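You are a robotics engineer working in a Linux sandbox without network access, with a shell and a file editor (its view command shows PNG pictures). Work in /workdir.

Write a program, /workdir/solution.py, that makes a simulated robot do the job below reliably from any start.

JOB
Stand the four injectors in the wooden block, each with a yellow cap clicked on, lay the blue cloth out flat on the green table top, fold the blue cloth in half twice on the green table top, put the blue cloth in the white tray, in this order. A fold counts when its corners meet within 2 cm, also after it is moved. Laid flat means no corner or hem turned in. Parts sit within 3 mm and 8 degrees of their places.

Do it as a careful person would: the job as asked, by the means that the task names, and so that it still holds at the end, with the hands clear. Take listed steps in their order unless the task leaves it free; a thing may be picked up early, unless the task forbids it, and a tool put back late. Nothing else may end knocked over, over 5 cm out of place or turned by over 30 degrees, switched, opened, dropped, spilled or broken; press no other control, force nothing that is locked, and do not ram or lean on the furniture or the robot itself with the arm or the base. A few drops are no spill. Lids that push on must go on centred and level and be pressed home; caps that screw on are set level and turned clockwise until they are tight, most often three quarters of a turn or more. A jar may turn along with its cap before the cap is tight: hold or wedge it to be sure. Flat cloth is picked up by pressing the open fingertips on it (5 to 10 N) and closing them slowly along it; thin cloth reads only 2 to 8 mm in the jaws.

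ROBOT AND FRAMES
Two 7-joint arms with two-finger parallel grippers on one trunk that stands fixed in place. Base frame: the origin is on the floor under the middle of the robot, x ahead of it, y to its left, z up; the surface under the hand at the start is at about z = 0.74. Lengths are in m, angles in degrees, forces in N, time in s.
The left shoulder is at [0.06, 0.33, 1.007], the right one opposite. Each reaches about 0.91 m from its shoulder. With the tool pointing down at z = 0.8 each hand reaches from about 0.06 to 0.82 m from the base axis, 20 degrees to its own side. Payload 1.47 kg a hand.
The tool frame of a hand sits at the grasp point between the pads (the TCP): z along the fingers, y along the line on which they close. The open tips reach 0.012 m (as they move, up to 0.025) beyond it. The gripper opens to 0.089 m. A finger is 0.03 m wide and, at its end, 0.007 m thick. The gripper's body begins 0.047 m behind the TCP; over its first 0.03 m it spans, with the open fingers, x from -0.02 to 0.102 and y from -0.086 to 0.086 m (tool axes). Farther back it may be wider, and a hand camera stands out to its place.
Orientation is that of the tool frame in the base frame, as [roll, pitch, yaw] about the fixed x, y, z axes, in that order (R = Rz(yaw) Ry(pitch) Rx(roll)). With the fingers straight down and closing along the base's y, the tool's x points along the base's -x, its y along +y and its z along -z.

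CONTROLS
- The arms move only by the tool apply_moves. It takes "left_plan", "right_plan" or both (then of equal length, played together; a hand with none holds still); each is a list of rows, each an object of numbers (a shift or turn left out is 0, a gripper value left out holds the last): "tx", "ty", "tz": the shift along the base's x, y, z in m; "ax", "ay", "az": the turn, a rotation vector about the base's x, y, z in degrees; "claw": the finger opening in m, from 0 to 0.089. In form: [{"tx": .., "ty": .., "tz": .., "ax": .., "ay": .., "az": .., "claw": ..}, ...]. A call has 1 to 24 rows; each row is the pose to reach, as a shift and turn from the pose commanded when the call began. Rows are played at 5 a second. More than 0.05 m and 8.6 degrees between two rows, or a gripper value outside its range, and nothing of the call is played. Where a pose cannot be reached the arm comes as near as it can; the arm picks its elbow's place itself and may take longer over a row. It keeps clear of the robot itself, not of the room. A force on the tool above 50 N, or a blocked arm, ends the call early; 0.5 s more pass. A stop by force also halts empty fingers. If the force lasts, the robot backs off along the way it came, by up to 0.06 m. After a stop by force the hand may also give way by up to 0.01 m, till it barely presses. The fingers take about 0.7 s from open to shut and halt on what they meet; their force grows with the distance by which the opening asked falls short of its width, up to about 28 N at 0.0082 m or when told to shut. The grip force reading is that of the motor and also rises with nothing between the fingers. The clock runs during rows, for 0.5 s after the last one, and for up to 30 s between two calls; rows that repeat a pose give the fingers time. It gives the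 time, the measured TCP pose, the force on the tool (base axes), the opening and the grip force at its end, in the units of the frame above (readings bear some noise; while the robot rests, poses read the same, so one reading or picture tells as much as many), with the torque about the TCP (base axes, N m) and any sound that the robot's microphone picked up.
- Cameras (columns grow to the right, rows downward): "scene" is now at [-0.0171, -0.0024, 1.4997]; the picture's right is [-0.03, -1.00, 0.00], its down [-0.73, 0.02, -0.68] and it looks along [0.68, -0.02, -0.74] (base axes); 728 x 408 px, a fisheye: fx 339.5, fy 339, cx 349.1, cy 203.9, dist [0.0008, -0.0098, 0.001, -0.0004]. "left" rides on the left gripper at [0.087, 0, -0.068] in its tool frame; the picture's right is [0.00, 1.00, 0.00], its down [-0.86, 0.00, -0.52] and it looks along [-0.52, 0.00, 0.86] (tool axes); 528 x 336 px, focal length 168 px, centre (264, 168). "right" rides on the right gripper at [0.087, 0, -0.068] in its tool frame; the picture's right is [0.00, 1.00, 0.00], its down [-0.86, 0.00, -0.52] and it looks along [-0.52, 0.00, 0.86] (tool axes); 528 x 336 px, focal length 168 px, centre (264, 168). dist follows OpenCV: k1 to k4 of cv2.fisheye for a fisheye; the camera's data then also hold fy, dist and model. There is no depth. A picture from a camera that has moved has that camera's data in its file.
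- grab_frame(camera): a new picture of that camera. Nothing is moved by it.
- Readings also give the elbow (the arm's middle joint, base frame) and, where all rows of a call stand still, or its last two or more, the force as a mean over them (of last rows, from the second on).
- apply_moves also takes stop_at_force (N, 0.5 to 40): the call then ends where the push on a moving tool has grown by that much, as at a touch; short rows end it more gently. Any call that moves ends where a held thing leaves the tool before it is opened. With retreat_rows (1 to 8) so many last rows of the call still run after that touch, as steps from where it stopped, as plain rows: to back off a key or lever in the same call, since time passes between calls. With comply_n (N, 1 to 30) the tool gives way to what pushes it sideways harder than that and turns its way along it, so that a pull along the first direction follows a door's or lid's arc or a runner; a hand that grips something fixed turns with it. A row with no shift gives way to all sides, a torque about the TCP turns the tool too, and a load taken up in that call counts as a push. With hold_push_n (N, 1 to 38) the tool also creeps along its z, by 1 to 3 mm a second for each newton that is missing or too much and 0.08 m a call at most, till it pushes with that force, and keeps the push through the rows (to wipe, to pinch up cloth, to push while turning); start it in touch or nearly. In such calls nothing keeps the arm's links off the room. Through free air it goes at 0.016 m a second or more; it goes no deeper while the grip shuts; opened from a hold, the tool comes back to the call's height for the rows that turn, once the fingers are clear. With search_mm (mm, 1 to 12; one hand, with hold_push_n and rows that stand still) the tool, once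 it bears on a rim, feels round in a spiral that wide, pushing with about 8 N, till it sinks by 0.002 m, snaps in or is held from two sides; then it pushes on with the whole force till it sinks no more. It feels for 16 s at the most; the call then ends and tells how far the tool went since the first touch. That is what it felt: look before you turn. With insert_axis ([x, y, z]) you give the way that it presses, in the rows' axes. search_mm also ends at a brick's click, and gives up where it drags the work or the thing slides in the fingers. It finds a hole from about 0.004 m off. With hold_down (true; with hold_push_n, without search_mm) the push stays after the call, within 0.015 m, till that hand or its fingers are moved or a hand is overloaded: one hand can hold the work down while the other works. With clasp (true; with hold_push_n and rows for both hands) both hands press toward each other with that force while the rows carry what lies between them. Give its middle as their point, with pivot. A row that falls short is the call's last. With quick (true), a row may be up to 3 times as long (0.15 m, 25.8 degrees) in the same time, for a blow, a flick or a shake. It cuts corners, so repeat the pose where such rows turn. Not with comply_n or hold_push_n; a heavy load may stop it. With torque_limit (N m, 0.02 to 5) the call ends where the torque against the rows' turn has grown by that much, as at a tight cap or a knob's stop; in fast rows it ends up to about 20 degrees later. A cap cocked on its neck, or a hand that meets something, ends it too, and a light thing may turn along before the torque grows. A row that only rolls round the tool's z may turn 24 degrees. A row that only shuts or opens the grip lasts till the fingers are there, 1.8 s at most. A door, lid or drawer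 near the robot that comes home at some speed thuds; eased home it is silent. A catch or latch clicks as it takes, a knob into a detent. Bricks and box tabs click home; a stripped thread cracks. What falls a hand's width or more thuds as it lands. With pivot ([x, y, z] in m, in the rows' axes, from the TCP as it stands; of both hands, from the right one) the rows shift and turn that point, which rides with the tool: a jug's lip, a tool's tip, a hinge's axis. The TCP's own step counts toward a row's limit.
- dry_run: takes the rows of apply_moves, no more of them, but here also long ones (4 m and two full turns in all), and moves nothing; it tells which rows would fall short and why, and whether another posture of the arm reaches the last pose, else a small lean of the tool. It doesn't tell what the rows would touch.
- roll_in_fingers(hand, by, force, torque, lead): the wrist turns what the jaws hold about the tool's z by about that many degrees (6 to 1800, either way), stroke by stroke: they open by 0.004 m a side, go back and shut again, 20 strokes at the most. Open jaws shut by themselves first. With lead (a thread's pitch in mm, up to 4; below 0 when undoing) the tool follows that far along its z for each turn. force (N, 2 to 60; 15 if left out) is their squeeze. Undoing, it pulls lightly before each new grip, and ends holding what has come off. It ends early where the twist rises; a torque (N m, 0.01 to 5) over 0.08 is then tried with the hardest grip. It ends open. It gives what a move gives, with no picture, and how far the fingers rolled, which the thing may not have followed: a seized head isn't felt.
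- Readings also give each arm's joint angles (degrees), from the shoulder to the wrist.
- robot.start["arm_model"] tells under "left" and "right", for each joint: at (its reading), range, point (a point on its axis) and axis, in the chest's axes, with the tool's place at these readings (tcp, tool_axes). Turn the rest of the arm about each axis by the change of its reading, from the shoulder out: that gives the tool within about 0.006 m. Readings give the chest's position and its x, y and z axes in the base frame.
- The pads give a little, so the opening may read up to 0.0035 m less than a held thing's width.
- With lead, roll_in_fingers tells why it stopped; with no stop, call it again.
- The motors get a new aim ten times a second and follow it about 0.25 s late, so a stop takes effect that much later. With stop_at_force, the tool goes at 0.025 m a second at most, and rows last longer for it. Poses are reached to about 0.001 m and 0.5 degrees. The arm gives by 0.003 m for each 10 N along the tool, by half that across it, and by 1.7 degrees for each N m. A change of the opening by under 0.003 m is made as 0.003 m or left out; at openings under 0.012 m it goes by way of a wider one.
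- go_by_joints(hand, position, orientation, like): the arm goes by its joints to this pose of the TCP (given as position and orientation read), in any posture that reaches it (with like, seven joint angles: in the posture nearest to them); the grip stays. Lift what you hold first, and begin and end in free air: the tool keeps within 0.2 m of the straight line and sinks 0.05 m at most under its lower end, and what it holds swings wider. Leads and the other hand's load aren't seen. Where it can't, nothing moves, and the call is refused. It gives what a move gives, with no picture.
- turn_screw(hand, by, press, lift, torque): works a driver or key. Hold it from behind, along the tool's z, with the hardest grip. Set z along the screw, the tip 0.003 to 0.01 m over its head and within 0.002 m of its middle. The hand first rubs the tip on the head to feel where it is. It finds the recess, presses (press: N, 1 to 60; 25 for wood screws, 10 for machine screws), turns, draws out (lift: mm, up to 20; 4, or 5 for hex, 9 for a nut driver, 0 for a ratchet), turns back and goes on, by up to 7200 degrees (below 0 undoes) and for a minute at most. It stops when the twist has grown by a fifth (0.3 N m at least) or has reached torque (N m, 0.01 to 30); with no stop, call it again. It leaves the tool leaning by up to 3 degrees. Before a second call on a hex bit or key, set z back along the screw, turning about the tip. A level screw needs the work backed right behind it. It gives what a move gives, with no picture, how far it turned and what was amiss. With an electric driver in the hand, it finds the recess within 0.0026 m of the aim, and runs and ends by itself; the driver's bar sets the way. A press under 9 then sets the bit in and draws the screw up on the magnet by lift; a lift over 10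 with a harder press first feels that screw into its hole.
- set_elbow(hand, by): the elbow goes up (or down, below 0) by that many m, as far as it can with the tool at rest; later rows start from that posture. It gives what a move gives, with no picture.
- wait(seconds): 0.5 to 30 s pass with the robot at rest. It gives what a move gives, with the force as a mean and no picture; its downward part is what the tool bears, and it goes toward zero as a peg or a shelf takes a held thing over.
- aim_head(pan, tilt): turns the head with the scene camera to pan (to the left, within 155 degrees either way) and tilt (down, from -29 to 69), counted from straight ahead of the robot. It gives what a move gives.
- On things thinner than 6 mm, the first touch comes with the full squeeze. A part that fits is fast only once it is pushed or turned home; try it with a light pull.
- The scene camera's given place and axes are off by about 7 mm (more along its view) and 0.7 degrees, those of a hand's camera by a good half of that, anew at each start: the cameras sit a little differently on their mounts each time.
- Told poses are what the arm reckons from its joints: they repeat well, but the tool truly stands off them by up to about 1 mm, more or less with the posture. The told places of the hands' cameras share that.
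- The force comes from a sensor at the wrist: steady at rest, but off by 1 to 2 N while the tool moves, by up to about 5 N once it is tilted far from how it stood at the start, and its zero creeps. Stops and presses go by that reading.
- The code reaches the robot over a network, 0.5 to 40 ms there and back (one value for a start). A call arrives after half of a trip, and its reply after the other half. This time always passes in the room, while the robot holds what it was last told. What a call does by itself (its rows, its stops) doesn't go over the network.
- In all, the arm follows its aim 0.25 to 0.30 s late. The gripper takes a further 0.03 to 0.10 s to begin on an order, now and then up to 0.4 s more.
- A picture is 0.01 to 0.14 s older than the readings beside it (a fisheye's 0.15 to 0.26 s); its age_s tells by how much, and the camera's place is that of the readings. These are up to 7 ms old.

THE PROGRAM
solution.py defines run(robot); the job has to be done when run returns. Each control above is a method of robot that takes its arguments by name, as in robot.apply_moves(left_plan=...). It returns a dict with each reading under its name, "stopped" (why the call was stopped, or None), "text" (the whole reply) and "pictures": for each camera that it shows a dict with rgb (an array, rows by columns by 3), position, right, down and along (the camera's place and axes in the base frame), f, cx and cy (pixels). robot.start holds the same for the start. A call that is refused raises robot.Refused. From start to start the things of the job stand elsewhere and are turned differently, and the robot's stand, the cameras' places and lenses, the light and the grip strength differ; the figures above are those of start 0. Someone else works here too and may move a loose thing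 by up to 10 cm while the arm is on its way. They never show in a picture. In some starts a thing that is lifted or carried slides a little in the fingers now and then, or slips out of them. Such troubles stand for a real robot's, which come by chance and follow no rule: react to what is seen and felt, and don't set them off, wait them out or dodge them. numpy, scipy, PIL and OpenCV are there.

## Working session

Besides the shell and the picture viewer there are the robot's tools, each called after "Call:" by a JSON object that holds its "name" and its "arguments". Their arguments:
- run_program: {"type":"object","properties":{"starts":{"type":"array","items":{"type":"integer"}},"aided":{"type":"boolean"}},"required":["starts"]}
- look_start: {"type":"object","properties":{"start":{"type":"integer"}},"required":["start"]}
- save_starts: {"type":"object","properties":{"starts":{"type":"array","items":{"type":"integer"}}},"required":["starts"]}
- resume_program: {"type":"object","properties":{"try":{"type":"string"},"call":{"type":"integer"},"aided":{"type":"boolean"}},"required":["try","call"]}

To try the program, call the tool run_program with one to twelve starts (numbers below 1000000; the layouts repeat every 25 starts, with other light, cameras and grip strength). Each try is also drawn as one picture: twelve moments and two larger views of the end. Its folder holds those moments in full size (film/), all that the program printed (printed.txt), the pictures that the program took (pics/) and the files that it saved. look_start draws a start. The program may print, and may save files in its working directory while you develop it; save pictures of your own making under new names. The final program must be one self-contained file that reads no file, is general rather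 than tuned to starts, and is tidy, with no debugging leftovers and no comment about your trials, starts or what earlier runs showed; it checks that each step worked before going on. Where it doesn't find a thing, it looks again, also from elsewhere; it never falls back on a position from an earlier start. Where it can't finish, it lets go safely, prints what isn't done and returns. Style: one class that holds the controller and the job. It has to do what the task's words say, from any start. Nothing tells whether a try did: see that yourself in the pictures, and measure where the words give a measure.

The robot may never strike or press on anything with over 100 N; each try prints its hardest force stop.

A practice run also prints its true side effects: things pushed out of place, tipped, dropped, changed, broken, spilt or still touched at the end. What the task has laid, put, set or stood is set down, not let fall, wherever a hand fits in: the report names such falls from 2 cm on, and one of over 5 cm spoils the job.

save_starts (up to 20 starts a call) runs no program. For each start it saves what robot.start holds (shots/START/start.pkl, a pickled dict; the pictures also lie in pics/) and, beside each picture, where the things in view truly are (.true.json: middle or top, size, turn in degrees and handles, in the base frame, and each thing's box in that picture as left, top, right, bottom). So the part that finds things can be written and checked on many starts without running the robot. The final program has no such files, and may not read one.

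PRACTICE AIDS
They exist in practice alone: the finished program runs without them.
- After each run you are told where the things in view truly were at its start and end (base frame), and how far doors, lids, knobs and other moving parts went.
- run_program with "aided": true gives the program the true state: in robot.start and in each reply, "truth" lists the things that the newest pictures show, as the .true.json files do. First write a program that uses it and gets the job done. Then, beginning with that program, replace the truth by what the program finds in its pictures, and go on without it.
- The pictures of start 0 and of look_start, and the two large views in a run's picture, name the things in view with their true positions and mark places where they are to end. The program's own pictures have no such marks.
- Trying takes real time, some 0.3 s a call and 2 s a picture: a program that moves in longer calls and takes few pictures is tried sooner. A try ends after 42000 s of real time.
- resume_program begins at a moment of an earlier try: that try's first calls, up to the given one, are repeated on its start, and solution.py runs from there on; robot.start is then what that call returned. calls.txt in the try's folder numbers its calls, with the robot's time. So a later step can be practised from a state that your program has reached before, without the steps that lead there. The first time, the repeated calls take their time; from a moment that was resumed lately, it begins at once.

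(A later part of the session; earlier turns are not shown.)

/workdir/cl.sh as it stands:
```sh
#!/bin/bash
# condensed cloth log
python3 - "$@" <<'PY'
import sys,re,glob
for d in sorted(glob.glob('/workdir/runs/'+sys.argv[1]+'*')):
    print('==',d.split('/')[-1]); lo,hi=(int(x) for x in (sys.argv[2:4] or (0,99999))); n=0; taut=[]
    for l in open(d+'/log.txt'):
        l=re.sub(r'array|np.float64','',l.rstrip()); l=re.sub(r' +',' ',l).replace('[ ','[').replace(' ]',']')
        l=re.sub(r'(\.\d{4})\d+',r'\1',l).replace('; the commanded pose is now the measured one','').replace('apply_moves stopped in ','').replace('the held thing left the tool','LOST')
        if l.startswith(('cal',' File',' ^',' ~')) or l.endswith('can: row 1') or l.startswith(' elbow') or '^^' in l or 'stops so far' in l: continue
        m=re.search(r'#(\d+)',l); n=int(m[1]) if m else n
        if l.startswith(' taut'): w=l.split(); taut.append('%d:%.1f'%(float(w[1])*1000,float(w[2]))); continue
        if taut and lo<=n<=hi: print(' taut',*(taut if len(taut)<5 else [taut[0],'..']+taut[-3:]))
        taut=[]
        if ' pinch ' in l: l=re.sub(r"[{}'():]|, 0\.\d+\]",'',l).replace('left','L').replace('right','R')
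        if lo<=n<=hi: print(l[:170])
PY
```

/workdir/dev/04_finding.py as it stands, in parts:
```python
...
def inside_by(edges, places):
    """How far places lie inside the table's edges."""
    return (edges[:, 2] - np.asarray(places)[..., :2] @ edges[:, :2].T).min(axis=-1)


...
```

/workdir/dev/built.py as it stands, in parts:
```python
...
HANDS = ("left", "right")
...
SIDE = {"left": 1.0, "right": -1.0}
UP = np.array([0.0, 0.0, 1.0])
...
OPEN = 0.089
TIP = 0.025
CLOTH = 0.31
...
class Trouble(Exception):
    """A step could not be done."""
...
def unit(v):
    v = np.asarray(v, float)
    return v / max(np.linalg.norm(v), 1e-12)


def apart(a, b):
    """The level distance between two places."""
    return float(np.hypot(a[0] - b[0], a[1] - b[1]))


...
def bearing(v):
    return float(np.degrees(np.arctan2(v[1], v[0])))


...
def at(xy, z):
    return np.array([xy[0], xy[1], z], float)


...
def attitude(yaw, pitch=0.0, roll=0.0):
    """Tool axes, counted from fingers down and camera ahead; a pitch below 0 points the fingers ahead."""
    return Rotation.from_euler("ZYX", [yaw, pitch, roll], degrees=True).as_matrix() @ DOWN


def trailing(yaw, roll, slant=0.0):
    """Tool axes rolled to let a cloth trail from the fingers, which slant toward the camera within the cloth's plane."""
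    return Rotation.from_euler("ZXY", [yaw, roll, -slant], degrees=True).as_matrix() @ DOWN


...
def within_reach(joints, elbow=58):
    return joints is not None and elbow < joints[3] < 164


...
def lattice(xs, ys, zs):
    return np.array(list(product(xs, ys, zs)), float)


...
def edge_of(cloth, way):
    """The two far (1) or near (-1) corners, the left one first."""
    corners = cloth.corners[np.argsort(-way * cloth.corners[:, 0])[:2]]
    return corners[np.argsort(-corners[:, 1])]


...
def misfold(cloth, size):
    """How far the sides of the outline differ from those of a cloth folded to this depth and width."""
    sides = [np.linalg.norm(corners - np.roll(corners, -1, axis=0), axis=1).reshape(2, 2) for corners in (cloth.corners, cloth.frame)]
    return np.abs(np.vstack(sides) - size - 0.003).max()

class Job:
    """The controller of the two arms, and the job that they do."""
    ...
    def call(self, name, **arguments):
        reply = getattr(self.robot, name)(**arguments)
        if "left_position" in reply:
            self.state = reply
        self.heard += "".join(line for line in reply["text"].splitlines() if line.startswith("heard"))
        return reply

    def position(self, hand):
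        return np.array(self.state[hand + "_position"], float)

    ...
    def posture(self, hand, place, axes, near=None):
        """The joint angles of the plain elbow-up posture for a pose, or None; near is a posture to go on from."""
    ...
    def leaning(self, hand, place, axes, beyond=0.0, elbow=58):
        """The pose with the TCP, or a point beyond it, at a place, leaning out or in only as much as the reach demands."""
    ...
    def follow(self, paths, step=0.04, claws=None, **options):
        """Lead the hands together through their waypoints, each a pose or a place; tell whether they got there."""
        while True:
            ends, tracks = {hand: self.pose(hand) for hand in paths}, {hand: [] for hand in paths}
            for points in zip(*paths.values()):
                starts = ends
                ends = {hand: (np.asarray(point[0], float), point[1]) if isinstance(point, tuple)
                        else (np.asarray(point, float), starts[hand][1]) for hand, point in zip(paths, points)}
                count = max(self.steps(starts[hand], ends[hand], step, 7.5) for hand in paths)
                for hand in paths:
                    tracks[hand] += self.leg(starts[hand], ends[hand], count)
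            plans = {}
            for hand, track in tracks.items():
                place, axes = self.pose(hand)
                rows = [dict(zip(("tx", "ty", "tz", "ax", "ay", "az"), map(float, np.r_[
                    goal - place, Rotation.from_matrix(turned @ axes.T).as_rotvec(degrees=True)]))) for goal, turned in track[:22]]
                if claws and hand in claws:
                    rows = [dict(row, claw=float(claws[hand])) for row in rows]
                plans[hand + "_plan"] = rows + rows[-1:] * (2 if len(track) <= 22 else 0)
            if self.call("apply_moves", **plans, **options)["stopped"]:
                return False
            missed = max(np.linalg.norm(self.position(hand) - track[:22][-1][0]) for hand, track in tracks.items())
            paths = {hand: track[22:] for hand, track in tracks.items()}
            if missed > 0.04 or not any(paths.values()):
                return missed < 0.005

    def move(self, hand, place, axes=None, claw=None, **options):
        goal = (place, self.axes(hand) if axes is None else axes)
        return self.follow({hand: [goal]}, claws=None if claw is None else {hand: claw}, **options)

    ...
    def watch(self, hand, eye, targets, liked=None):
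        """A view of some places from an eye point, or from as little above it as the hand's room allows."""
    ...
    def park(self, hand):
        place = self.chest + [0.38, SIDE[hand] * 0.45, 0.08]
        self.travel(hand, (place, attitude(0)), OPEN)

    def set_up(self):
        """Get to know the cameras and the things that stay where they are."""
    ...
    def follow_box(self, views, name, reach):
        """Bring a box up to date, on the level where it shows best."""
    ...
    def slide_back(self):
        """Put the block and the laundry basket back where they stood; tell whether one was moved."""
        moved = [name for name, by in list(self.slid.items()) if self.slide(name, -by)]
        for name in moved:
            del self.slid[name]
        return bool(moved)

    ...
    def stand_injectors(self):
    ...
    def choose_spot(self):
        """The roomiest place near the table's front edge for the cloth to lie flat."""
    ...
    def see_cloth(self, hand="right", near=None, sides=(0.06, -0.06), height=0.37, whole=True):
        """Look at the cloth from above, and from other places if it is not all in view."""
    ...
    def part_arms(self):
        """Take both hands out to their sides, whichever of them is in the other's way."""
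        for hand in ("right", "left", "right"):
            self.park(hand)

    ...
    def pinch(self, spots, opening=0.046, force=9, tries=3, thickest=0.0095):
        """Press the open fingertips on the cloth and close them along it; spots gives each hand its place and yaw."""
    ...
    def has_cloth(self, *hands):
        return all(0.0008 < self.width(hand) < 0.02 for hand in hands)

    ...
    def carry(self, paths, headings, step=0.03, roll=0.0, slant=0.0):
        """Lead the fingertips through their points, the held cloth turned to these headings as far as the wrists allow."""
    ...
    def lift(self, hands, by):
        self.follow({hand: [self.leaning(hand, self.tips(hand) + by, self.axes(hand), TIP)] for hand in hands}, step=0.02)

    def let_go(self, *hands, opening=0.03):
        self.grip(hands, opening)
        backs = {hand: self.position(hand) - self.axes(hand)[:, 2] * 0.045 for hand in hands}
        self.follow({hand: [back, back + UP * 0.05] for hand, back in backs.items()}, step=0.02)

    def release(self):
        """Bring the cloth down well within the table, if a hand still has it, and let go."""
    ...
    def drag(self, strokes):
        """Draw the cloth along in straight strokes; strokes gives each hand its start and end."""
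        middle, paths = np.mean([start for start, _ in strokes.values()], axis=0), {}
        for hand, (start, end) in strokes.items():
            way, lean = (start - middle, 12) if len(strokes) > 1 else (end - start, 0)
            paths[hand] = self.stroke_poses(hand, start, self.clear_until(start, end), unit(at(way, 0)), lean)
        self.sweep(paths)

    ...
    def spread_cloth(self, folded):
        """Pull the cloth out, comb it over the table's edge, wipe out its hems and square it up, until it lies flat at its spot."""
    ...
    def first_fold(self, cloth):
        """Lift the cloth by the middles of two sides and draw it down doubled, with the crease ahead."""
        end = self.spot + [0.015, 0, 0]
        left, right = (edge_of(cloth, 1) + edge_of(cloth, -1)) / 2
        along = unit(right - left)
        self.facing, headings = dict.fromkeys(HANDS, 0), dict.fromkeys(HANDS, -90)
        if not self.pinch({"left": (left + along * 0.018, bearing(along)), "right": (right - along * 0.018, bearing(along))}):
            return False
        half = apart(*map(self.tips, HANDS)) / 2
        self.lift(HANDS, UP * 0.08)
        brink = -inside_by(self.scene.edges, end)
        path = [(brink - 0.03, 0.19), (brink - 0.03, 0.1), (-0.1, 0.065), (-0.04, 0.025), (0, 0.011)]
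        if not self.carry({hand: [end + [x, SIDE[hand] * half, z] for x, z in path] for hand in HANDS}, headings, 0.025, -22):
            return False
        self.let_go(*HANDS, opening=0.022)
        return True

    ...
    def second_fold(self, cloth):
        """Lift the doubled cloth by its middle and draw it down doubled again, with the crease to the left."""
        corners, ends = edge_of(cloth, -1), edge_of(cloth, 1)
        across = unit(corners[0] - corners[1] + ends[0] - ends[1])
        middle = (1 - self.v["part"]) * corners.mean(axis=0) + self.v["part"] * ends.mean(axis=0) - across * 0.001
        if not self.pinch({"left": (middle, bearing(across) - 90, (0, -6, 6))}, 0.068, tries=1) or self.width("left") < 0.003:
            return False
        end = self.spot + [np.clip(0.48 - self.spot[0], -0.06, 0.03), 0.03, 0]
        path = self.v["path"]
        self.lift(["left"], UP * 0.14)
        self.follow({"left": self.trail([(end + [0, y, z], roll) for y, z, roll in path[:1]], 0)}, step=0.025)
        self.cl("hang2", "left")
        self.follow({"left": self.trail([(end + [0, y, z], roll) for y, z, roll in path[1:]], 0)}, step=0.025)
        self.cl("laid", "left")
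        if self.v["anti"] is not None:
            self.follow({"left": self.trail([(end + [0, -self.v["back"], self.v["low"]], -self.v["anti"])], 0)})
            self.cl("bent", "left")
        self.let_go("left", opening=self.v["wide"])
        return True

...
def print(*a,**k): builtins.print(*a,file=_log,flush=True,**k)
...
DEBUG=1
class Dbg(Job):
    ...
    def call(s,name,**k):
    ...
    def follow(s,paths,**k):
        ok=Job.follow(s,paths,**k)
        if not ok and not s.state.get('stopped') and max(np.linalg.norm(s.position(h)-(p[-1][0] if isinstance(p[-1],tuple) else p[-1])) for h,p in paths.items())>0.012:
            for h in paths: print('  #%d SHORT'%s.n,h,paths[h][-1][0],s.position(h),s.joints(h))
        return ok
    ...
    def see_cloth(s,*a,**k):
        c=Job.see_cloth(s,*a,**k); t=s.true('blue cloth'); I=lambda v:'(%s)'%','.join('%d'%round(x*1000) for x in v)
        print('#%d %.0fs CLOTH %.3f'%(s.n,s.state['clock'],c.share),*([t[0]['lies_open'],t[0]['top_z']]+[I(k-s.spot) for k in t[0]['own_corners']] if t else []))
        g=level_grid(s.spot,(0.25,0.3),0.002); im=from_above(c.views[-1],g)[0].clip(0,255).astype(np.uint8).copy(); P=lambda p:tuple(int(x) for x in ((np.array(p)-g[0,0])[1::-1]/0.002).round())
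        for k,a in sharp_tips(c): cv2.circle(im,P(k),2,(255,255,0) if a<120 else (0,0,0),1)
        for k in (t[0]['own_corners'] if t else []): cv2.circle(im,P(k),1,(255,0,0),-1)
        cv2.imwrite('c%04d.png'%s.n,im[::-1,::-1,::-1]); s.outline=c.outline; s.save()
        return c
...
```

View /workdir/pics/m.png

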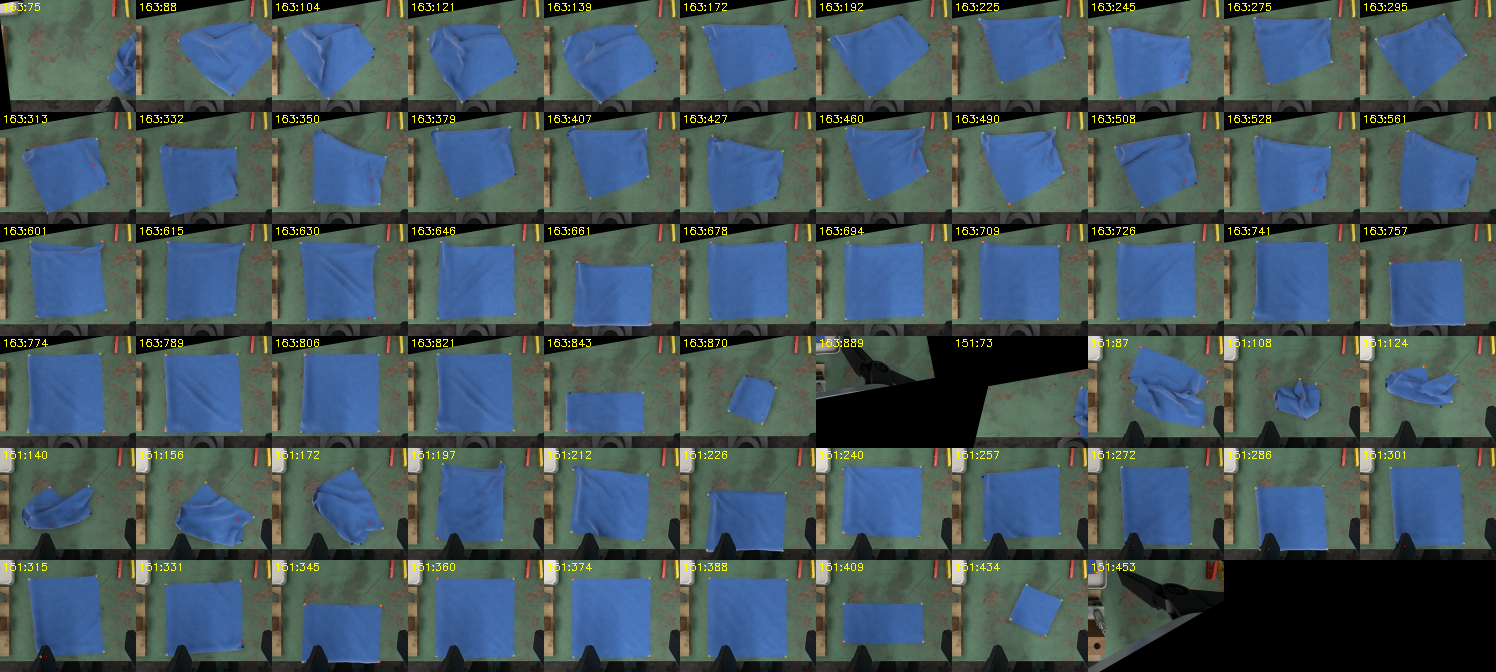

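```bash
cd /workdir && ./cl.sh 051_start163 555 830 | grep -v drag | cut -c1-120; python3 - <<'E'
import cv2,numpy as np
I=[cv2.imread('runs/051_start163/c%04d.png'%n)[25:225,50:250] for n in (601,630,646,661,678,741,757,821)]
I=[np.clip((i.astype(float)-i[60:140,60:140].mean((0,1)))*2.5+128,0,255).astype(np.uint8) for i in I]
cv2.imwrite('pics/m.png',cv2.resize(np.vstack([np.hstack(I[:4]),np.hstack(I[4:])]),None,fx=1.5,fy=1.5))
E
```

```text
== 051_start163
#561 1237s CLOTH 0.758 0.73 0.763 (-32,-133,1) (-110,-111,1) (-156,107,1) (159,82,1)
 flat 0.0739 [13. 113. 75. 47.] (1.0, 85)
 #568 pinch L [-0.132, 0.085, -49, 0.0024, R [0.13 , 0.065, 29, 0.0009
 #577 pinch R [0.127, 0.068, 29, 0.0035
 #578 TEXT left hand out of reach, approached as far as the arm can: row 1 (row 1: the arm would meet the other arm; sho
 #578 SHORT left [0.459 -0.0289 0.8127] [0.4583 -0.0289 0.7804] [18. 30.5 25.6 112.1 -19.4 41.6 6.4]
 #578 SHORT right [0.7135 -0.0473 0.8105] [0.7155 -0.0473 0.7913] [-141. -63.9 147.7 54.6 32. 64.9 -18.3]
 #579 TEXT left hand out of reach, approached as far as the arm can: row 1 (row 1: the arm would meet the other arm; sho
 #579 SHORT left [0.47 -0.0296 0.915] [0.4596 -0.0286 0.7959] [17.4 28.9 26.4 111.7 -18.1 43.7 5.4]
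 #579 SHORT right [0.7023 -0.0466 0.9148] [0.7133 -0.0464 0.816] [-139.5 -60.5 146.8 57.6 31.6 64.7 -21.3]
 taut 118:0.0 .. 123:0.2 126:0.2 129:2.4
#601 1318s CLOTH 0.824 0.81 0.771 (-116,-126,1) (-143,123,1) (162,151,1) (165,-139,2)
 flat 0.0208 [43. 19. 5. 36.] (1.5, 95)
#615 1354s CLOTH 0.878 0.85 0.755 (-131,-95,1) (-152,147,1) (162,141,1) (153,-166,1)
 flat 0.0421 [39. 9. 16. 10.] (0.8, -2)
#630 1392s CLOTH 0.883 0.86 0.756 (-146,-115,1) (-153,130,1) (161,155,1) (146,-159,1)
 flat 0.0363 [18. 13. 4. 26.] (0.4, -3)
#646 1437s CLOTH 0.899 0.87 0.756 (116,-155,1) (-135,-157,1) (-150,154,1) (165,137,1)
#661 1475s CLOTH 0.768 0.77 0.754 (55,-160,1) (-163,-148,-45) (-179,156,-52) (85,138,1)
#678 1515s CLOTH 0.963 0.93 0.751 (149,-154,1) (-135,-163,1) (-153,151,1) (161,150,1)
 flat 0.0148 [24. 9. 4. 8.] (0.5, 90)
#694 1552s CLOTH 0.952 0.92 0.752 (145,-156,1) (-136,-161,1) (-154,152,1) (160,146,1)
 flat 0.0197 [24. 5. 8. 7.] (0.7, 89)
#709 1588s CLOTH 0.970 0.95 0.753 (129,-157,1) (-151,-158,1) (-151,157,1) (164,147,1)
 flat 0.0200 [8. 16. 9. 8.] (0.8, 89)
#726 1626s CLOTH 0.950 0.92 0.753 (146,-156,1) (-137,-161,1) (-152,152,1) (161,147,1)
 flat 0.0153 [21. 7. 8. 8.] (0.7, 89)
#741 1670s CLOTH 0.942 0.9 0.757 (156,111,1) (159,-145,1) (-158,-151,1) (-146,161,1)
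#757 1709s CLOTH 0.772 0.78 0.757 (75,131,1) (87,-138,1) (-169,-155,-54) (-166,157,-55)
#774 1749s CLOTH 0.955 0.94 0.755 (153,140,1) (162,-136,1) (-154,-148,1) (-151,165,1)
 flat 0.0119 [10. 26. 4. 6.] (0.8, -87)
#789 1785s CLOTH 0.946 0.93 0.755 (156,140,1) (161,-140,1) (-153,-154,1) (-149,157,1)
 flat 0.0158 [8. 22. 4. 5.] (0.6, -87)
#806 1823s CLOTH 0.981 0.93 0.755 (158,124,1) (160,-158,1) (-156,-158,1) (-152,159,1)
 flat 0.0221 [4. 3. 18. 7.] (0.7, 87)
#821 1859s CLOTH 0.948 0.93 0.755 (159,138,1) (163,-142,1) (-152,-153,1) (-146,162,1)
 flat 0.0122 [8. 16. 7. 12.] (0.4, -87)
 fold1 [-0.01 0.025 0.] 1.22
 #828 pinch L [0.006, 0.137, -90, 0.0029, R [0.005, -0.128, -90, 0.0029
```

View /workdir/pics/m.png

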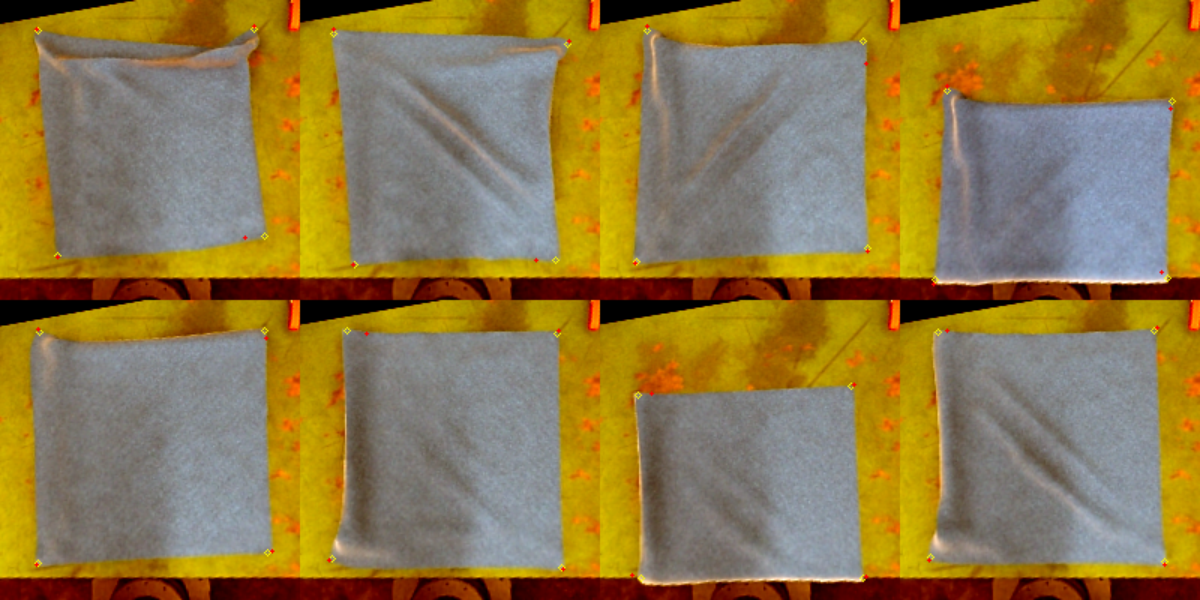

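```bash
cd /workdir && cat > dev/15_folding.py <<'E'

    # ------------------------------------------------------------------ folding the cloth

    def first_fold(self, cloth):
        """Lift the cloth by the middles of two sides and draw it down doubled, with the crease ahead."""
        end = self.spot + [0.015, 0, 0]
        left, right = (edge_of(cloth, 1) + edge_of(cloth, -1)) / 2
        along = unit(right - left)
        self.facing, headings = dict.fromkeys(HANDS, 0), dict.fromkeys(HANDS, -90)
        if self.pinch({"left": (left + along * 0.018, bearing(along)), "right": (right - along * 0.018, bearing(along))}):
            half = apart(*map(self.tips, HANDS)) / 2
            self.lift(HANDS, UP * 0.08)
            brink = -inside_by(self.scene.edges, end)
            path = [(brink - 0.03, 0.19), (brink - 0.03, 0.1), (-0.1, 0.065), (-0.04, 0.025), (0, 0.011)]
            if self.carry({hand: [end + [x, SIDE[hand] * half, z] for x, z in path] for hand in HANDS}, headings, 0.025, -22):
                self.let_go(*HANDS, opening=0.022)
        self.release()

    def pull_straight(self):
        """Draw the ridge of a pinch out of both layers of the doubled cloth."""
        for way in (1, -1):
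            cloth = self.see_cloth()
            ends, opposite = edge_of(cloth, way), edge_of(cloth, -way)
            spots = ends + (opposite - ends) * 0.15
            along = unit(spots[0] - spots[1])
            self.drag({hand: (spot - SIDE[hand] * along * 0.045, spot - SIDE[hand] * along * 0.01) for hand, spot in zip(HANDS, spots)})
            self.release()

    def second_fold(self, cloth):
        """Lift the doubled cloth by its middle and draw it down doubled again, with the crease to the left."""
        corners, ends = edge_of(cloth, -1), edge_of(cloth, 1)
        across = unit(corners[0] - corners[1] + ends[0] - ends[1])
        middle = 0.57 * corners.mean(axis=0) + 0.43 * ends.mean(axis=0) - across * 0.001
        held = self.pinch({"left": (middle, bearing(across) - 90, (0, -6, 6))}, 0.068, tries=1, widths=(0.003, 0.015))
        if held:
            end = self.spot + [np.clip(0.48 - self.spot[0], -0.06, 0.03), 0.03, 0]
            path = (-0.25, 0.146, 0), (-0.25, 0.133, 0), (-0.17, 0.101, 22), (-0.125, 0.071, 36), (-0.08, 0.027, 45), (-0.045, 0.012, 45), (0.01, 0.009, 45)
            self.lift(["left"], UP * 0.14)
            if self.has_cloth("left"):
                self.follow({"left": [self.leaning("left", end + [0, y, z], trailing(0, -roll), TIP, 40) for y, z, roll in path]}, step=0.025)
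        self.release()
        if not held:
            self.pull_straight()

    def fold_twice(self, cloth):
        """Fold the flat cloth and measure it after each fold; give the cloth as it then lies."""
        self.first_fold(cloth)
        cloth = self.see_cloth()
        for _ in range(3):
            if DEBUG: print('  mis1 %.4f' % misfold(cloth, (CLOTH / 2, CLOTH)))
            if misfold(cloth, (CLOTH / 2, CLOTH)) > 0.012:
                break
            self.second_fold(cloth)
            cloth = self.see_cloth()
        if DEBUG: print('  mis2 %.4f' % misfold(cloth, (CLOTH / 2, CLOTH / 2)))
        return cloth

    # ------------------------------------------------------------------ the tray

    def see_tray(self, cloth):
        """Look at the tray and at the cloth anew with the left hand's camera."""
        tray = self.scene.boxes["tray"]
        targets = tray.top + lattice((-0.14, 0, 0.14), (-0.14, 0, 0.14), [0])
        self.follow_box([self.watch("left", tray.top + [-0.15, side, 0.3], targets, attitude(0, -30)) for side in (0.05, -0.1)], "tray", 0.12)
        return self.scene.boxes["tray"], self.see_cloth("left", cloth.middle, whole=False)

    def spread_fingers(self, way, opening):
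        """Press the left hand's shut fingertips down and slide one of them away, which draws the ridge between them flat."""
        self.call("apply_moves", left_plan=[{}] * 3, hold_push_n=6)
        for _ in range(4):
            start = self.width("left")
            rows = [dict(zip(("tx", "ty", "claw"), map(float, np.r_[way[:2] * (width - start) * 0.55, width])))
                    for width in [*np.arange(max(start + 0.007, 0.014), opening, 0.007), opening, opening]]
            if not self.call("apply_moves", left_plan=rows, hold_push_n=6)["stopped"]:
                break

    def draw_in(self, crease, outward):
        """Pinch up all layers beside the crease, draw the cloth over the tray's right rim and spread it out inside."""
        tray, table, opening = self.scene.boxes["tray"], self.scene.table, 0.064
        way, middle = tray.turn[:, 1], at(tray.top, table)
        end = middle + way * (CLOTH / 2 + 0.008 - opening)
        pitch = next((pitch for pitch in range(0, -40, -5) if all(
            within_reach(self.posture("left", point - TIP * attitude(tray.yaw, pitch)[:, 2], attitude(tray.yaw, pitch)), 45)
            for point in (end + way * opening / 2, middle - way * 0.13))), -40)
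        if self.pinch({"left": (crease + outward * (0.004 - opening / 2), bearing(outward) - 90, [pitch])}, opening, tries=1, widths=(0.0035, 0.02)):
            axes, tips = attitude(tray.yaw, pitch), self.tips("left")
            points = [middle - way * 0.19 + UP * 0.04, middle - way * 0.13 + UP * 0.05, end - way * 0.05 + UP * 0.05]
            points = [tips + outward * 0.025 + UP * 0.005, *(point for point in points if (point - tips) @ way > 0.03),
                      end + UP * (0.014 + 0.012 * abs(axes[2, 0]))]
            self.follow({"left": [self.leaning("left", point, axes, TIP, 30) for point in points]}, step=0.018)
            if self.has_cloth("left") and apart(self.tips("left"), end) < 0.02:
                self.spread_fingers(way, opening + 0.005)
        self.let_go("left", opening=min(max(self.width("left"), 0.03), OPEN))

    def put_in_tray(self, cloth):
        """Bring the folded cloth into the tray, taking it anew where it slips; tell whether it lies there folded."""
        self.park("right")
        for _ in range(7):
            tray, cloth = self.see_tray(cloth)
            crease, outward = crease_of(cloth)
            spare = (tray.half - np.abs((cloth.outline - tray.top) @ tray.turn))[:, :2].min(axis=1)
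            over = (tray.half - np.abs((crease - tray.top) @ tray.turn))[:2].min()
            if DEBUG: print('  tray spare %.3f %.3f over %.3f mis %.4f' % (spare.min(), spare.max(), over, misfold(cloth, (CLOTH / 2, CLOTH / 2))), tray.top, tray.yaw)
            if spare.min() > 0.003 or not is_folded(cloth, 0.045):
                return is_folded(cloth, 0.028)
            if -0.025 < over < 0.075:
                self.drag({"left": (crease - outward * 0.125, crease - outward * (0.175 + over))})
            else:
                self.draw_in(crease, outward)
        return False

    def put_away_cloth(self):
        """Spread, fold and put away the cloth, beginning anew where a fold comes out askew."""
        self.scene.heaps = []
        self.park("left")
        self.choose_spot()
        folded = False
        for _ in range(6):
            self.steps_done = 1
            cloth = self.spread_cloth(folded)
            self.steps_done = 2
            cloth = self.fold_twice(cloth)
            if is_folded(cloth, 0.02):
                self.steps_done = 3
                if self.put_in_tray(cloth):
                    return
                self.park("left")
            folded = cloth.share < 0.7
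        raise Trouble("the blue cloth does not stay folded with its corners together")

    # ------------------------------------------------------------------ the job

    def withdraw(self):
        """Set down what a hand still holds, put back what was slid aside, and take both hands clear."""
        for hand in HANDS:
            if 0.0008 < self.width(hand) < 0.027:
                self.move(hand, at(self.position(hand), self.scene.table + 0.03), step=0.005, stop_at_force=4)
                self.let_go(hand, opening=0.036)
        self.slide_back()
        self.part_arms()

    def do(self):
        try:
            self.set_up()
            self.stand_injectors()
            self.put_away_cloth()
            print("Done: " + "; ".join(STEPS) + ".")
        except Exception as trouble:
            if DEBUG: import traceback; print(traceback.format_exc())
            print(f"Stopped, as {trouble}. Not done: " + "; ".join(STEPS[self.steps_done:]) + ".")
        self.withdraw()


def run(robot):
    Job(robot).do()
E
cat > /tmp/ed1.py <<'E'
exec(open('/workdir/dev/ed.py').read())
E
cat dev/ed.py; cat dev/03_shapes.py; sed -n 1,110p dev/04_finding.py
```

```text
def sub(f,a,b,n=1):
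    f='/workdir/dev/'+f if not f.startswith('/') else f
    s=open(f).read(); assert a in s,(f,a); open(f,'w').write(s.replace(a,b) if n==0 else s.replace(a,b,n))
def cut(f,a,b,new):
    f='/workdir/dev/'+f
    s=open(f).read(); i=s.index(a); k=s.index(b,i+1) if b else len(s); open(f,'w').write(s[:i]+new+s[k:])

# ---------------------------------------------------------------------- shapes

# Round things as stacked cylinders (from, to, radius) along an axis that points up when they stand.
PROFILES = {"injector": np.array([(-45, -30, 3.5), (-30, -1.5, 9.5), (-1.5, 29, 12), (29, 35, 8), (35, 45, 6)]) / 1000,
            "cap": np.array([(-7, 7, 8.5)]) / 1000}
SIZES = {"block": (0.054, 0.184, 0.050), "rack": (0.0365, 0.182, 0.048), "board": (0.270, 0.200, 0.012),
         "tray": (0.235, 0.235, 0.022), "basket": (0.264, 0.290, 0.045)}
RACK_ON_BOARD = 0.090
HOLES = np.array([0.069, 0.023, -0.023, -0.069])
HOLE_RADIUS = 0.010


def make_box(top, yaw, size):
    """An upright box, given by the middle of its top."""
    half = np.asarray(size, float) / 2
    return Record(top=np.asarray(top, float), yaw=yaw, half=half, place=top - half * UP, turn=spin(UP * np.radians(yaw)))


def make_thing(kind, place, axis, seat=("loose", 0)):
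    return Record(kind=kind, place=np.asarray(place, float), axis=unit(axis), seat=seat,
                  misfit=9.0, seen=False, sound=False, sure=0.0, cost=0.0, examined=False)


def holes_of(box):
    return box.top + np.outer(HOLES, box.turn[:, 1])


def rack_parts(rack):
    """The two plates of the rack as one slab, and its two end walls."""
    depth, length, height = 2 * rack.half
    return [make_box(rack.top, rack.yaw, (depth, length, 0.024))] + [
        make_box(rack.top + rack.turn[:, 1] * side * (length / 2 - 0.002), rack.yaw, (depth, 0.004, height)) for side in (1, -1)]


def box_distance(box, points):
    x, y, z = np.moveaxis(np.abs((points - box.place) @ box.turn) - box.half, -1, 0)
    return np.sqrt(x.clip(0) ** 2 + y.clip(0) ** 2 + z.clip(0) ** 2) + np.minimum(np.maximum(np.maximum(x, y), z), 0)


def thing_distance(thing, points):
    offset = points - thing.place
    along = offset @ thing.axis
    across = np.sqrt(np.maximum(offset ** 2 @ np.ones(3) - along ** 2, 0))
    nearest = np.inf
    for low, high, radius in PROFILES[thing.kind]:
        ends, side = np.maximum(low - along, along - high), across - radius
        nearest = np.minimum(nearest, np.sqrt(ends.clip(0) ** 2 + side.clip(0) ** 2) + np.minimum(np.maximum(ends, side), 0))
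    return nearest


def depth_below(kind, rise):
    """How far a thing reaches below its middle when its axis has this upward part."""
    low, high, radius = PROFILES[kind].T
    rise = np.asarray(rise, float)[..., None]
    return (np.maximum(-low * rise, -high * rise) + radius * np.sqrt(np.maximum(1 - rise ** 2, 0))).max(axis=-1)


def frame_of(axis):
    """Axes whose third is the given one and whose first is level."""
    level = unit(np.cross(UP, axis)) if abs(axis[2]) < 0.999 else unit(np.cross([0.0, 1.0, 0.0], axis))
    return np.column_stack([level, np.cross(axis, level), axis])


def skin_of(thing):
    """Points on the surface of a thing."""
    ring = np.array([heading(angle) for angle in range(0, 360, 45)])
    local = [ring * radius + UP * along for low, high, radius in PROFILES[thing.kind] for along in np.linspace(low, high, 3)]
    return thing.place + np.vstack(local) @ frame_of(thing.axis).T


def entry_depth(box, origin, directions):
    """How far rays run before they enter a box; infinite for those that miss it."""
    start, slope = (origin - box.place) @ box.turn, directions @ box.turn + 1e-9
    one, two = (-box.half - start) / slope, (box.half - start) / slope
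    enter, leave = np.minimum(one, two).max(axis=-1), np.maximum(one, two).min(axis=-1)
    return np.where((enter < leave) & (enter > 0), enter, np.inf)


def outline_distance(thing, origin, directions):
    """How far rays of unit length pass outside a thing (below 0: through it)."""
    offset = thing.place - origin
    miss = directions * (directions @ offset)[:, None] - offset
    facing = directions @ thing.axis
    sine = np.sqrt(np.maximum(1 - facing ** 2, 1e-6))
    along = miss @ thing.axis / sine
    across = np.sqrt(np.maximum((miss ** 2).sum(axis=1) - along ** 2, 0))
    angles = np.radians([0, 12, 28, 48, 69, 90])[:, None]
    girth = np.sqrt((np.cos(angles) * facing) ** 2 + np.sin(angles) ** 2)
    nearest = np.inf
    for low, high, radius in PROFILES[thing.kind]:
        past = np.maximum(low * sine - along, along - high * sine)
        nearest = np.minimum(nearest, (past * np.cos(angles) + across * np.sin(angles) - radius * girth).max(axis=0))
    return nearest


# ---------------------------------------------------------------------- finding things

def ramp(value, low, high):
    return np.clip((value - low) / (high - low), 0, 1)


def enclosed(mask):
    return (ndimage.binary_fill_holes(mask) & ~mask).astype(np.float32)


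def read_colours(view):
    """Give a view a map for each colour that tells things apart."""
    red, blue = tints(cv2.GaussianBlur(view.rgb, (0, 0), 0.6))
    view.light = view.rgb.mean(axis=-1)
    grey = np.exp(-(red ** 2 + blue ** 2) / 0.15 ** 2)
    yellow = ramp(-blue - red, 0.25, 0.45) * ramp(-blue, 0.3, 0.42) * ramp(red, -0.16, -0.06) * ramp(view.light, 10, 20)
    view.maps = {"injector": ramp(grey, 0.15, 0.6) * (1 - ramp(-red - blue, 0.09, 0.2) * ramp(-red, -0.02, 0.04)),
                 "cap": np.maximum(cv2.morphologyEx(yellow, cv2.MORPH_CLOSE, np.ones((3, 3))), enclosed(yellow > 0.5)),
                 "steel": ramp(grey, 0.15, 0.6) * ramp(view.light, 55, 85),
                 "wood": np.exp(-((red - 0.3) ** 2 + (blue + 0.37) ** 2) / 0.17 ** 2) * ramp(view.light, 35, 60),
                 "blue": ramp(blue, 0.08, 0.2) * ramp(-red, 0.05, 0.15),
                 "cloth": ramp(blue, -0.05, 0.3) * ramp(-red, 0.03, 0.12),
                 "gaudy": np.maximum(yellow, ramp(red, 0.6, 0.9)),
                 "green": is_green(view.rgb).astype(np.float32)}
    return view


def evidence(views, colour, places):
    """How much of a colour the views show at these places, and how many of them see each."""
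    total = count = 0.0
    for view in views:
        pixels = project(view, places)
        seen = sample(view.free, pixels)
        total, count = total + seen * sample(view.maps[colour], pixels), count + seen
    return total / np.maximum(count, 0.5), count


def box_pattern(name, places):
    """Weights for the colour at places on the level of a box's top, in the box's axes."""
    half = np.array(SIZES[name][:2]) / 2
    beyond = (np.abs(places[..., :2]) - half).max(axis=-1)
    parts = [((beyond < 0) & (beyond > (-0.012 if name == "basket" else -1)), 1.0), ((beyond > 0) & (beyond < 0.012), -0.6)]
    if name in ("block", "rack"):
        hole = np.hypot(places[..., :1], places[..., 1:2] - HOLES).min(axis=-1) < HOLE_RADIUS
        parts = [(parts[0][0] & ~hole, 1.0), parts[1], (hole, -0.6 if name == "block" else -0.1)]
    return sum(mask * weight / mask.sum() for mask, weight in parts).astype(np.float32)


def fit_edges(views, name, box):
    """The box moved till the outline of its top lies on edges of the pictures, and how clear these edges are."""
    run = np.linspace(-0.85, 0.85, 24)
    sides = [(normal, np.roll(normal, 1)) for normal in np.array([(1, 0), (-1, 0), (0, 1), (0, -1)], float)]
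    points = [at((normal + part * along) * box.half[:2], 0) for normal, along in sides for part in run]
    normals = [at(normal, 0) for normal, _ in sides for _ in run]
    if name in ("block", "rack"):
        for hole, angle in product(HOLES, range(0, 360, 30)):
            points.append([0, hole, 0] + heading(angle) * HOLE_RADIUS)
            normals.append(heading(angle))
    points, normals = np.array(points), np.array(normals)

    def moved(change):
        return make_box(box.top + at(change, 0) * 0.001, box.yaw + change[2] * 0.5, 2 * box.half)

    def dullness(change, reach):
        trial = moved(change)
        pairs = trial.top + np.stack([points + normals * reach, points - normals * reach]) @ trial.turn.T
        total = count = 0.0
        for view in views:
            pixels = project(view, pairs)
            (outer, inner), seen = sample(view.rgb, pixels), sample(view.free, pixels).min(axis=0)
            contrast = np.linalg.norm(outer - inner, axis=1) / (np.linalg.norm(outer + inner, axis=1) + 40)
            total, count = total + seen @ np.sqrt(contrast), count + seen.sum()
        return -total / max(count, len(points) / 2)

    change = np.zeros(3)
    for reach, stride in ((0.003, 2.5), (0.001, 0.8)):
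        simplex = change + np.vstack([np.zeros(3), np.eye(3) * stride])
        fit = minimize(dullness, change, args=(reach,), method="Nelder-Mead",
                       options={"initial_simplex": simplex, "xatol": 0.05, "fatol": 1e-3})
        change = fit.x
    return moved(change), -fit.fun + np.mean([dullness(change + off, 0.001) for off in ([5, 5, 0], [-5, -5, 0])])


def find_box(views, name, middle, reach, turns=range(-90, 90, 4)):
    """The box of this name whose top lies on the level of the middle and within reach of it, with its scores."""
    colour = {"block": "wood", "rack": "steel", "tray": "steel", "basket": "blue"}[name]
    step = 0.002 if name in ("block", "rack") else 0.004
    radius = np.hypot(*SIZES[name][:2]) / 2 + 0.015
    grid, patch = level_grid(middle, np.add(reach, radius), step), level_grid(np.zeros(3), radius, step)
    shown, best = evidence(views, colour, grid)[0].astype(np.float32), (-np.inf, None)
    for yaw in turns:
        score = cv2.matchTemplate(shown, box_pattern(name, patch @ spin(UP * np.radians(yaw))), cv2.TM_CCORR)
        if score.max() > best[0]:
            row, column = np.add(np.unravel_index(np.argmax(score), score.shape), len(patch) // 2)
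            best = (float(score.max()), make_box(grid[row, column], yaw, SIZES[name]))
    box, clearness = fit_edges(views, name, best[1])
    box.match, box.clearness = best[0], clearness
    return box


def table_edges(views, middle):
    """The lines (normal and offset) that bound the green top in front and on the right."""
    grid = level_grid(middle, (0.55, 0.9), 0.004)
    green = ndimage.binary_opening(evidence(views, "green", grid)[0] > 0.45, iterations=2)
    labels, count = ndimage.label(green)
    if count == 0:
        raise Trouble("the green table top is not in view")
    largest = green & (np.bincount(labels[green])[labels] > 150)
    corners = cv2.boxPoints(cv2.minAreaRect(grid[largest][:, :2].astype(np.float32))).astype(float)
```

```bash
cd /workdir && tail -5 dev/15_folding.py; cat dev/05_planning.py
```

```text
        self.withdraw()


def run(robot):
    Job(robot).do()

# ---------------------------------------------------------------------- room for the hand

def lattice(xs, ys, zs):
    return np.array(list(product(xs, ys, zs)), float)


@lru_cache(maxsize=None)
def gripper_points(opening):
    """Points on the fingers, body, camera and wrist of a hand, in tool axes."""
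    profile = [(0, 7, 15), (4, 7, 15), (8, 7, 15), (13, 12, 15), (21, 12, 15), (29, 12, 15), (38, 13, 15),
               (45, 17, 14), (52, 26, 10), (58, 35, 9), (65, 45, 9), (80, 38, 9)]
    fingers = [(part * wide, side * (opening / 2 + out), tip_reach(opening) - back)
               for back, thick, wide in np.array(profile) / 1000 for side in (1, -1) for out in (0, thick)
               for part in (-1, -0.5, 0, 0.5, 1)]
    ring = np.array([heading(angle) for angle in range(0, 360, 18)])
    square = ring / np.abs(ring).max(axis=1, keepdims=True)
    return np.vstack([fingers, lattice(np.linspace(-0.024, 0.026, 5), np.linspace(-0.051, 0.051, 9), [-0.047]),
                      *[square * [wide, 0.052, 0] - UP * back for wide, back in ((0.029, 0.065), (0.032, 0.085), (0.037, 0.12))],
                      *[ring * wide - UP * back for wide, back in ((0.05, 0.16), (0.05, 0.21), (0.065, 0.26), (0.065, 0.31))],
                      lattice([-0.06, -0.045], [-0.02, 0, 0.02], [-0.072, -0.093, -0.115]),
                      lattice([0.068, 0.083, 0.098], np.linspace(-0.022, 0.022, 4), [-0.058, -0.09]),
                      lattice([0.112], [-0.022, 0, 0.022], [-0.08])])


def obstacles(scene, *left_out):
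    """What a hand must keep clear of: each with its distance function and its bounds."""
    boxes = {name: box for name, box in scene.boxes.items() if not any(box is other for other in left_out)}
    solid = [box for name, box in boxes.items() if name not in ("rack", "board")] + scene.heaps
    solid += rack_parts(boxes["rack"]) if "rack" in boxes else []
    if "board" in boxes:
        solid.append(make_box(boxes["board"].top - UP * 0.001, boxes["board"].yaw, SIZES["board"]))
    if "basket" in boxes:
        basket = boxes["basket"]
        solid += [make_box(basket.top + UP * high, basket.yaw, 2 * basket.half + [-2 * inset, -2 * inset, high])
                  for high, inset in ((0.045, 0.035), (0.11, 0.08))]
    things = [thing for thing in scene.things if not any(thing is other for other in left_out)]
    parts = [(box_distance, box, np.abs(box.turn) @ box.half) for box in solid]
    parts += [(thing_distance, thing, np.abs(thing.axis) * PROFILES[thing.kind].max() + 0.012) for thing in things]
    return Record(floor=scene.table - 0.001, parts=parts,
                  ceiling=max((shape.place[2] + bounds[2] for _, shape, bounds in parts), default=scene.table))


def clearance(room, points):
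    """The least distance of each set of points from all obstacles, up to 0.02 m."""
    flat = points.reshape(-1, 3)
    least = np.minimum(flat[:, 2] - room.floor, 0.02)
    low_down = np.flatnonzero(flat[:, 2] < room.ceiling + 0.02)
    x, y, z = np.ascontiguousarray(flat[low_down].T)
    for distance, shape, bounds in room.parts:
        near = low_down[(z < shape.place[2] + bounds[2] + 0.02) & (np.abs(x - shape.place[0]) < bounds[0] + 0.02)
                        & (np.abs(y - shape.place[1]) < bounds[1] + 0.02)]
        if len(near):
            least[near] = np.minimum(least[near], distance(shape, flat[near]))
    return least.reshape(points.shape[:-1]).min(axis=-1)


def placed(points, poses):
    return np.array([place + points @ axes.T for place, axes in poses])


def hold_attitudes():
    """Tool axes in a thing's frame, by turn about its axis: closing across it at each lean, then along it both ways."""
    across = [spin(np.radians([0, lean, 0])) @ DOWN for lean in range(-180, 180, 10)]
    along = [spin(np.radians([0, 94, 0])) @ spin(UP * np.radians(quarter)) for quarter in (90, -90)]
    return np.array([[spin(UP * np.radians(turn)) @ axes for axes in across + along] for turn in range(0, 360, 15)])


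def holds(kind):
    """Ways to have a thing between the pads: across or endwise, where along it, how far aside, how deep, how wide."""
    asides = (0, 0.005, -0.005, 0.01, -0.01)
    if kind == "cap":
        spots = [(endwise, 0.0, aside, 0.014 if endwise else 0.017, 0.3 * endwise + abs(aside) * 25) for endwise in (0, 1) for aside in asides]
        spots += [(0, 0.0, side * aside, 0.017, cost) for side in (1, -1) for aside, cost in ((0.012, 1.2), (0.0135, 2.0))]
        ways = product(spots, ((0.004, 0), (0.002, 0.1), (0.0005, 0.3)), ((0.012, 0), (0.006, 0.3)))
    else:
        across = [(0, along, 0, wide, cost) for along, wide, cost in
                  ((0.019, 0.025, 0), (0.012, 0.025, 0.05), (0.026, 0.025, 0.4), (0, 0.025, 0.3), (-0.02, 0.019, 0.5),
                   (0.033, 0.025, 1.5), (-0.029, 0.019, 1.5), (0.038, 0.025, 2.5), (-0.036, 0.019, 2.5))]
        ways = [*product(across, ((0.009, 0), (0.006, 0.15), (0.003, 0.5)), ((0.014, 0), (0.007, 0.3))),
                *product([(1, 0.0075, aside, 0.075, 0.9 + abs(aside) * 40) for aside in asides], [(-0.001, 0)], [(0.012, 0)])]
    return [Record(endwise=endwise, along=along, local=np.array([aside, 0, tip_reach(wide) - depth]), width=wide,
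                   opening=round(wide + spare, 4), cost=one + two + three)
            for (endwise, along, aside, wide, one), (depth, two), (spare, three) in ways]


def hold_pose(thing, axes, hold):
    return thing.place + thing.axis * hold.along - axes @ hold.local, axes


def hold_costs(room, thing, axes, ways, least):
    """What each way of holding costs for want of room, with the hand there and on its way out."""
    endwise, slanted = abs(axes[:, 1] @ thing.axis) > 0.5, abs(axes[:, 2] @ thing.axis) > 0.3
    free = np.array([hold.endwise == endwise and not (slanted and hold.along < -0.01) for hold in ways]) * 0.02
    turned = {opening: gripper_points(opening) @ axes.T for opening in {hold.opening for hold in ways}}
    bodies = np.array([hold_pose(thing, axes, hold)[0] + turned[hold.opening] for hold in ways])
    for back, rise in ((0, 0), (0.008, 0), (0.02, 0), (0.04, 0), (0.04, 0.015), (0.04, 0.03)):
        open_ways = free > least
        if open_ways.any():
            free[open_ways] = np.minimum(free[open_ways], clearance(room, bodies[open_ways] + (UP * rise - axes[:, 2] * back)))
    return np.where(free > least, 1 - np.minimum(free / 0.005, 1), np.inf)


def attitude_costs(axes, azimuth):
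    """A first guess at how awkward tool axes are: tilted, rolled or twisted far from the arm's direction."""
    tilt = np.degrees(np.arccos(np.clip(-axes[..., 2, 2], -1, 1)))
    ahead = axes[..., 0] + np.cross(axes[..., 1], -UP)
    twist = np.abs(wrap(np.degrees(np.arctan2(ahead[..., 1], ahead[..., 0])) - azimuth))
    cost = 0.5 * (tilt / 45) ** 2 + 1.5 * np.abs(axes[..., 2, 1]) + twist / 900 + np.maximum(twist - 115, 0) / 60
    return np.where((tilt < 63) & (twist < 165), cost, np.inf)
```

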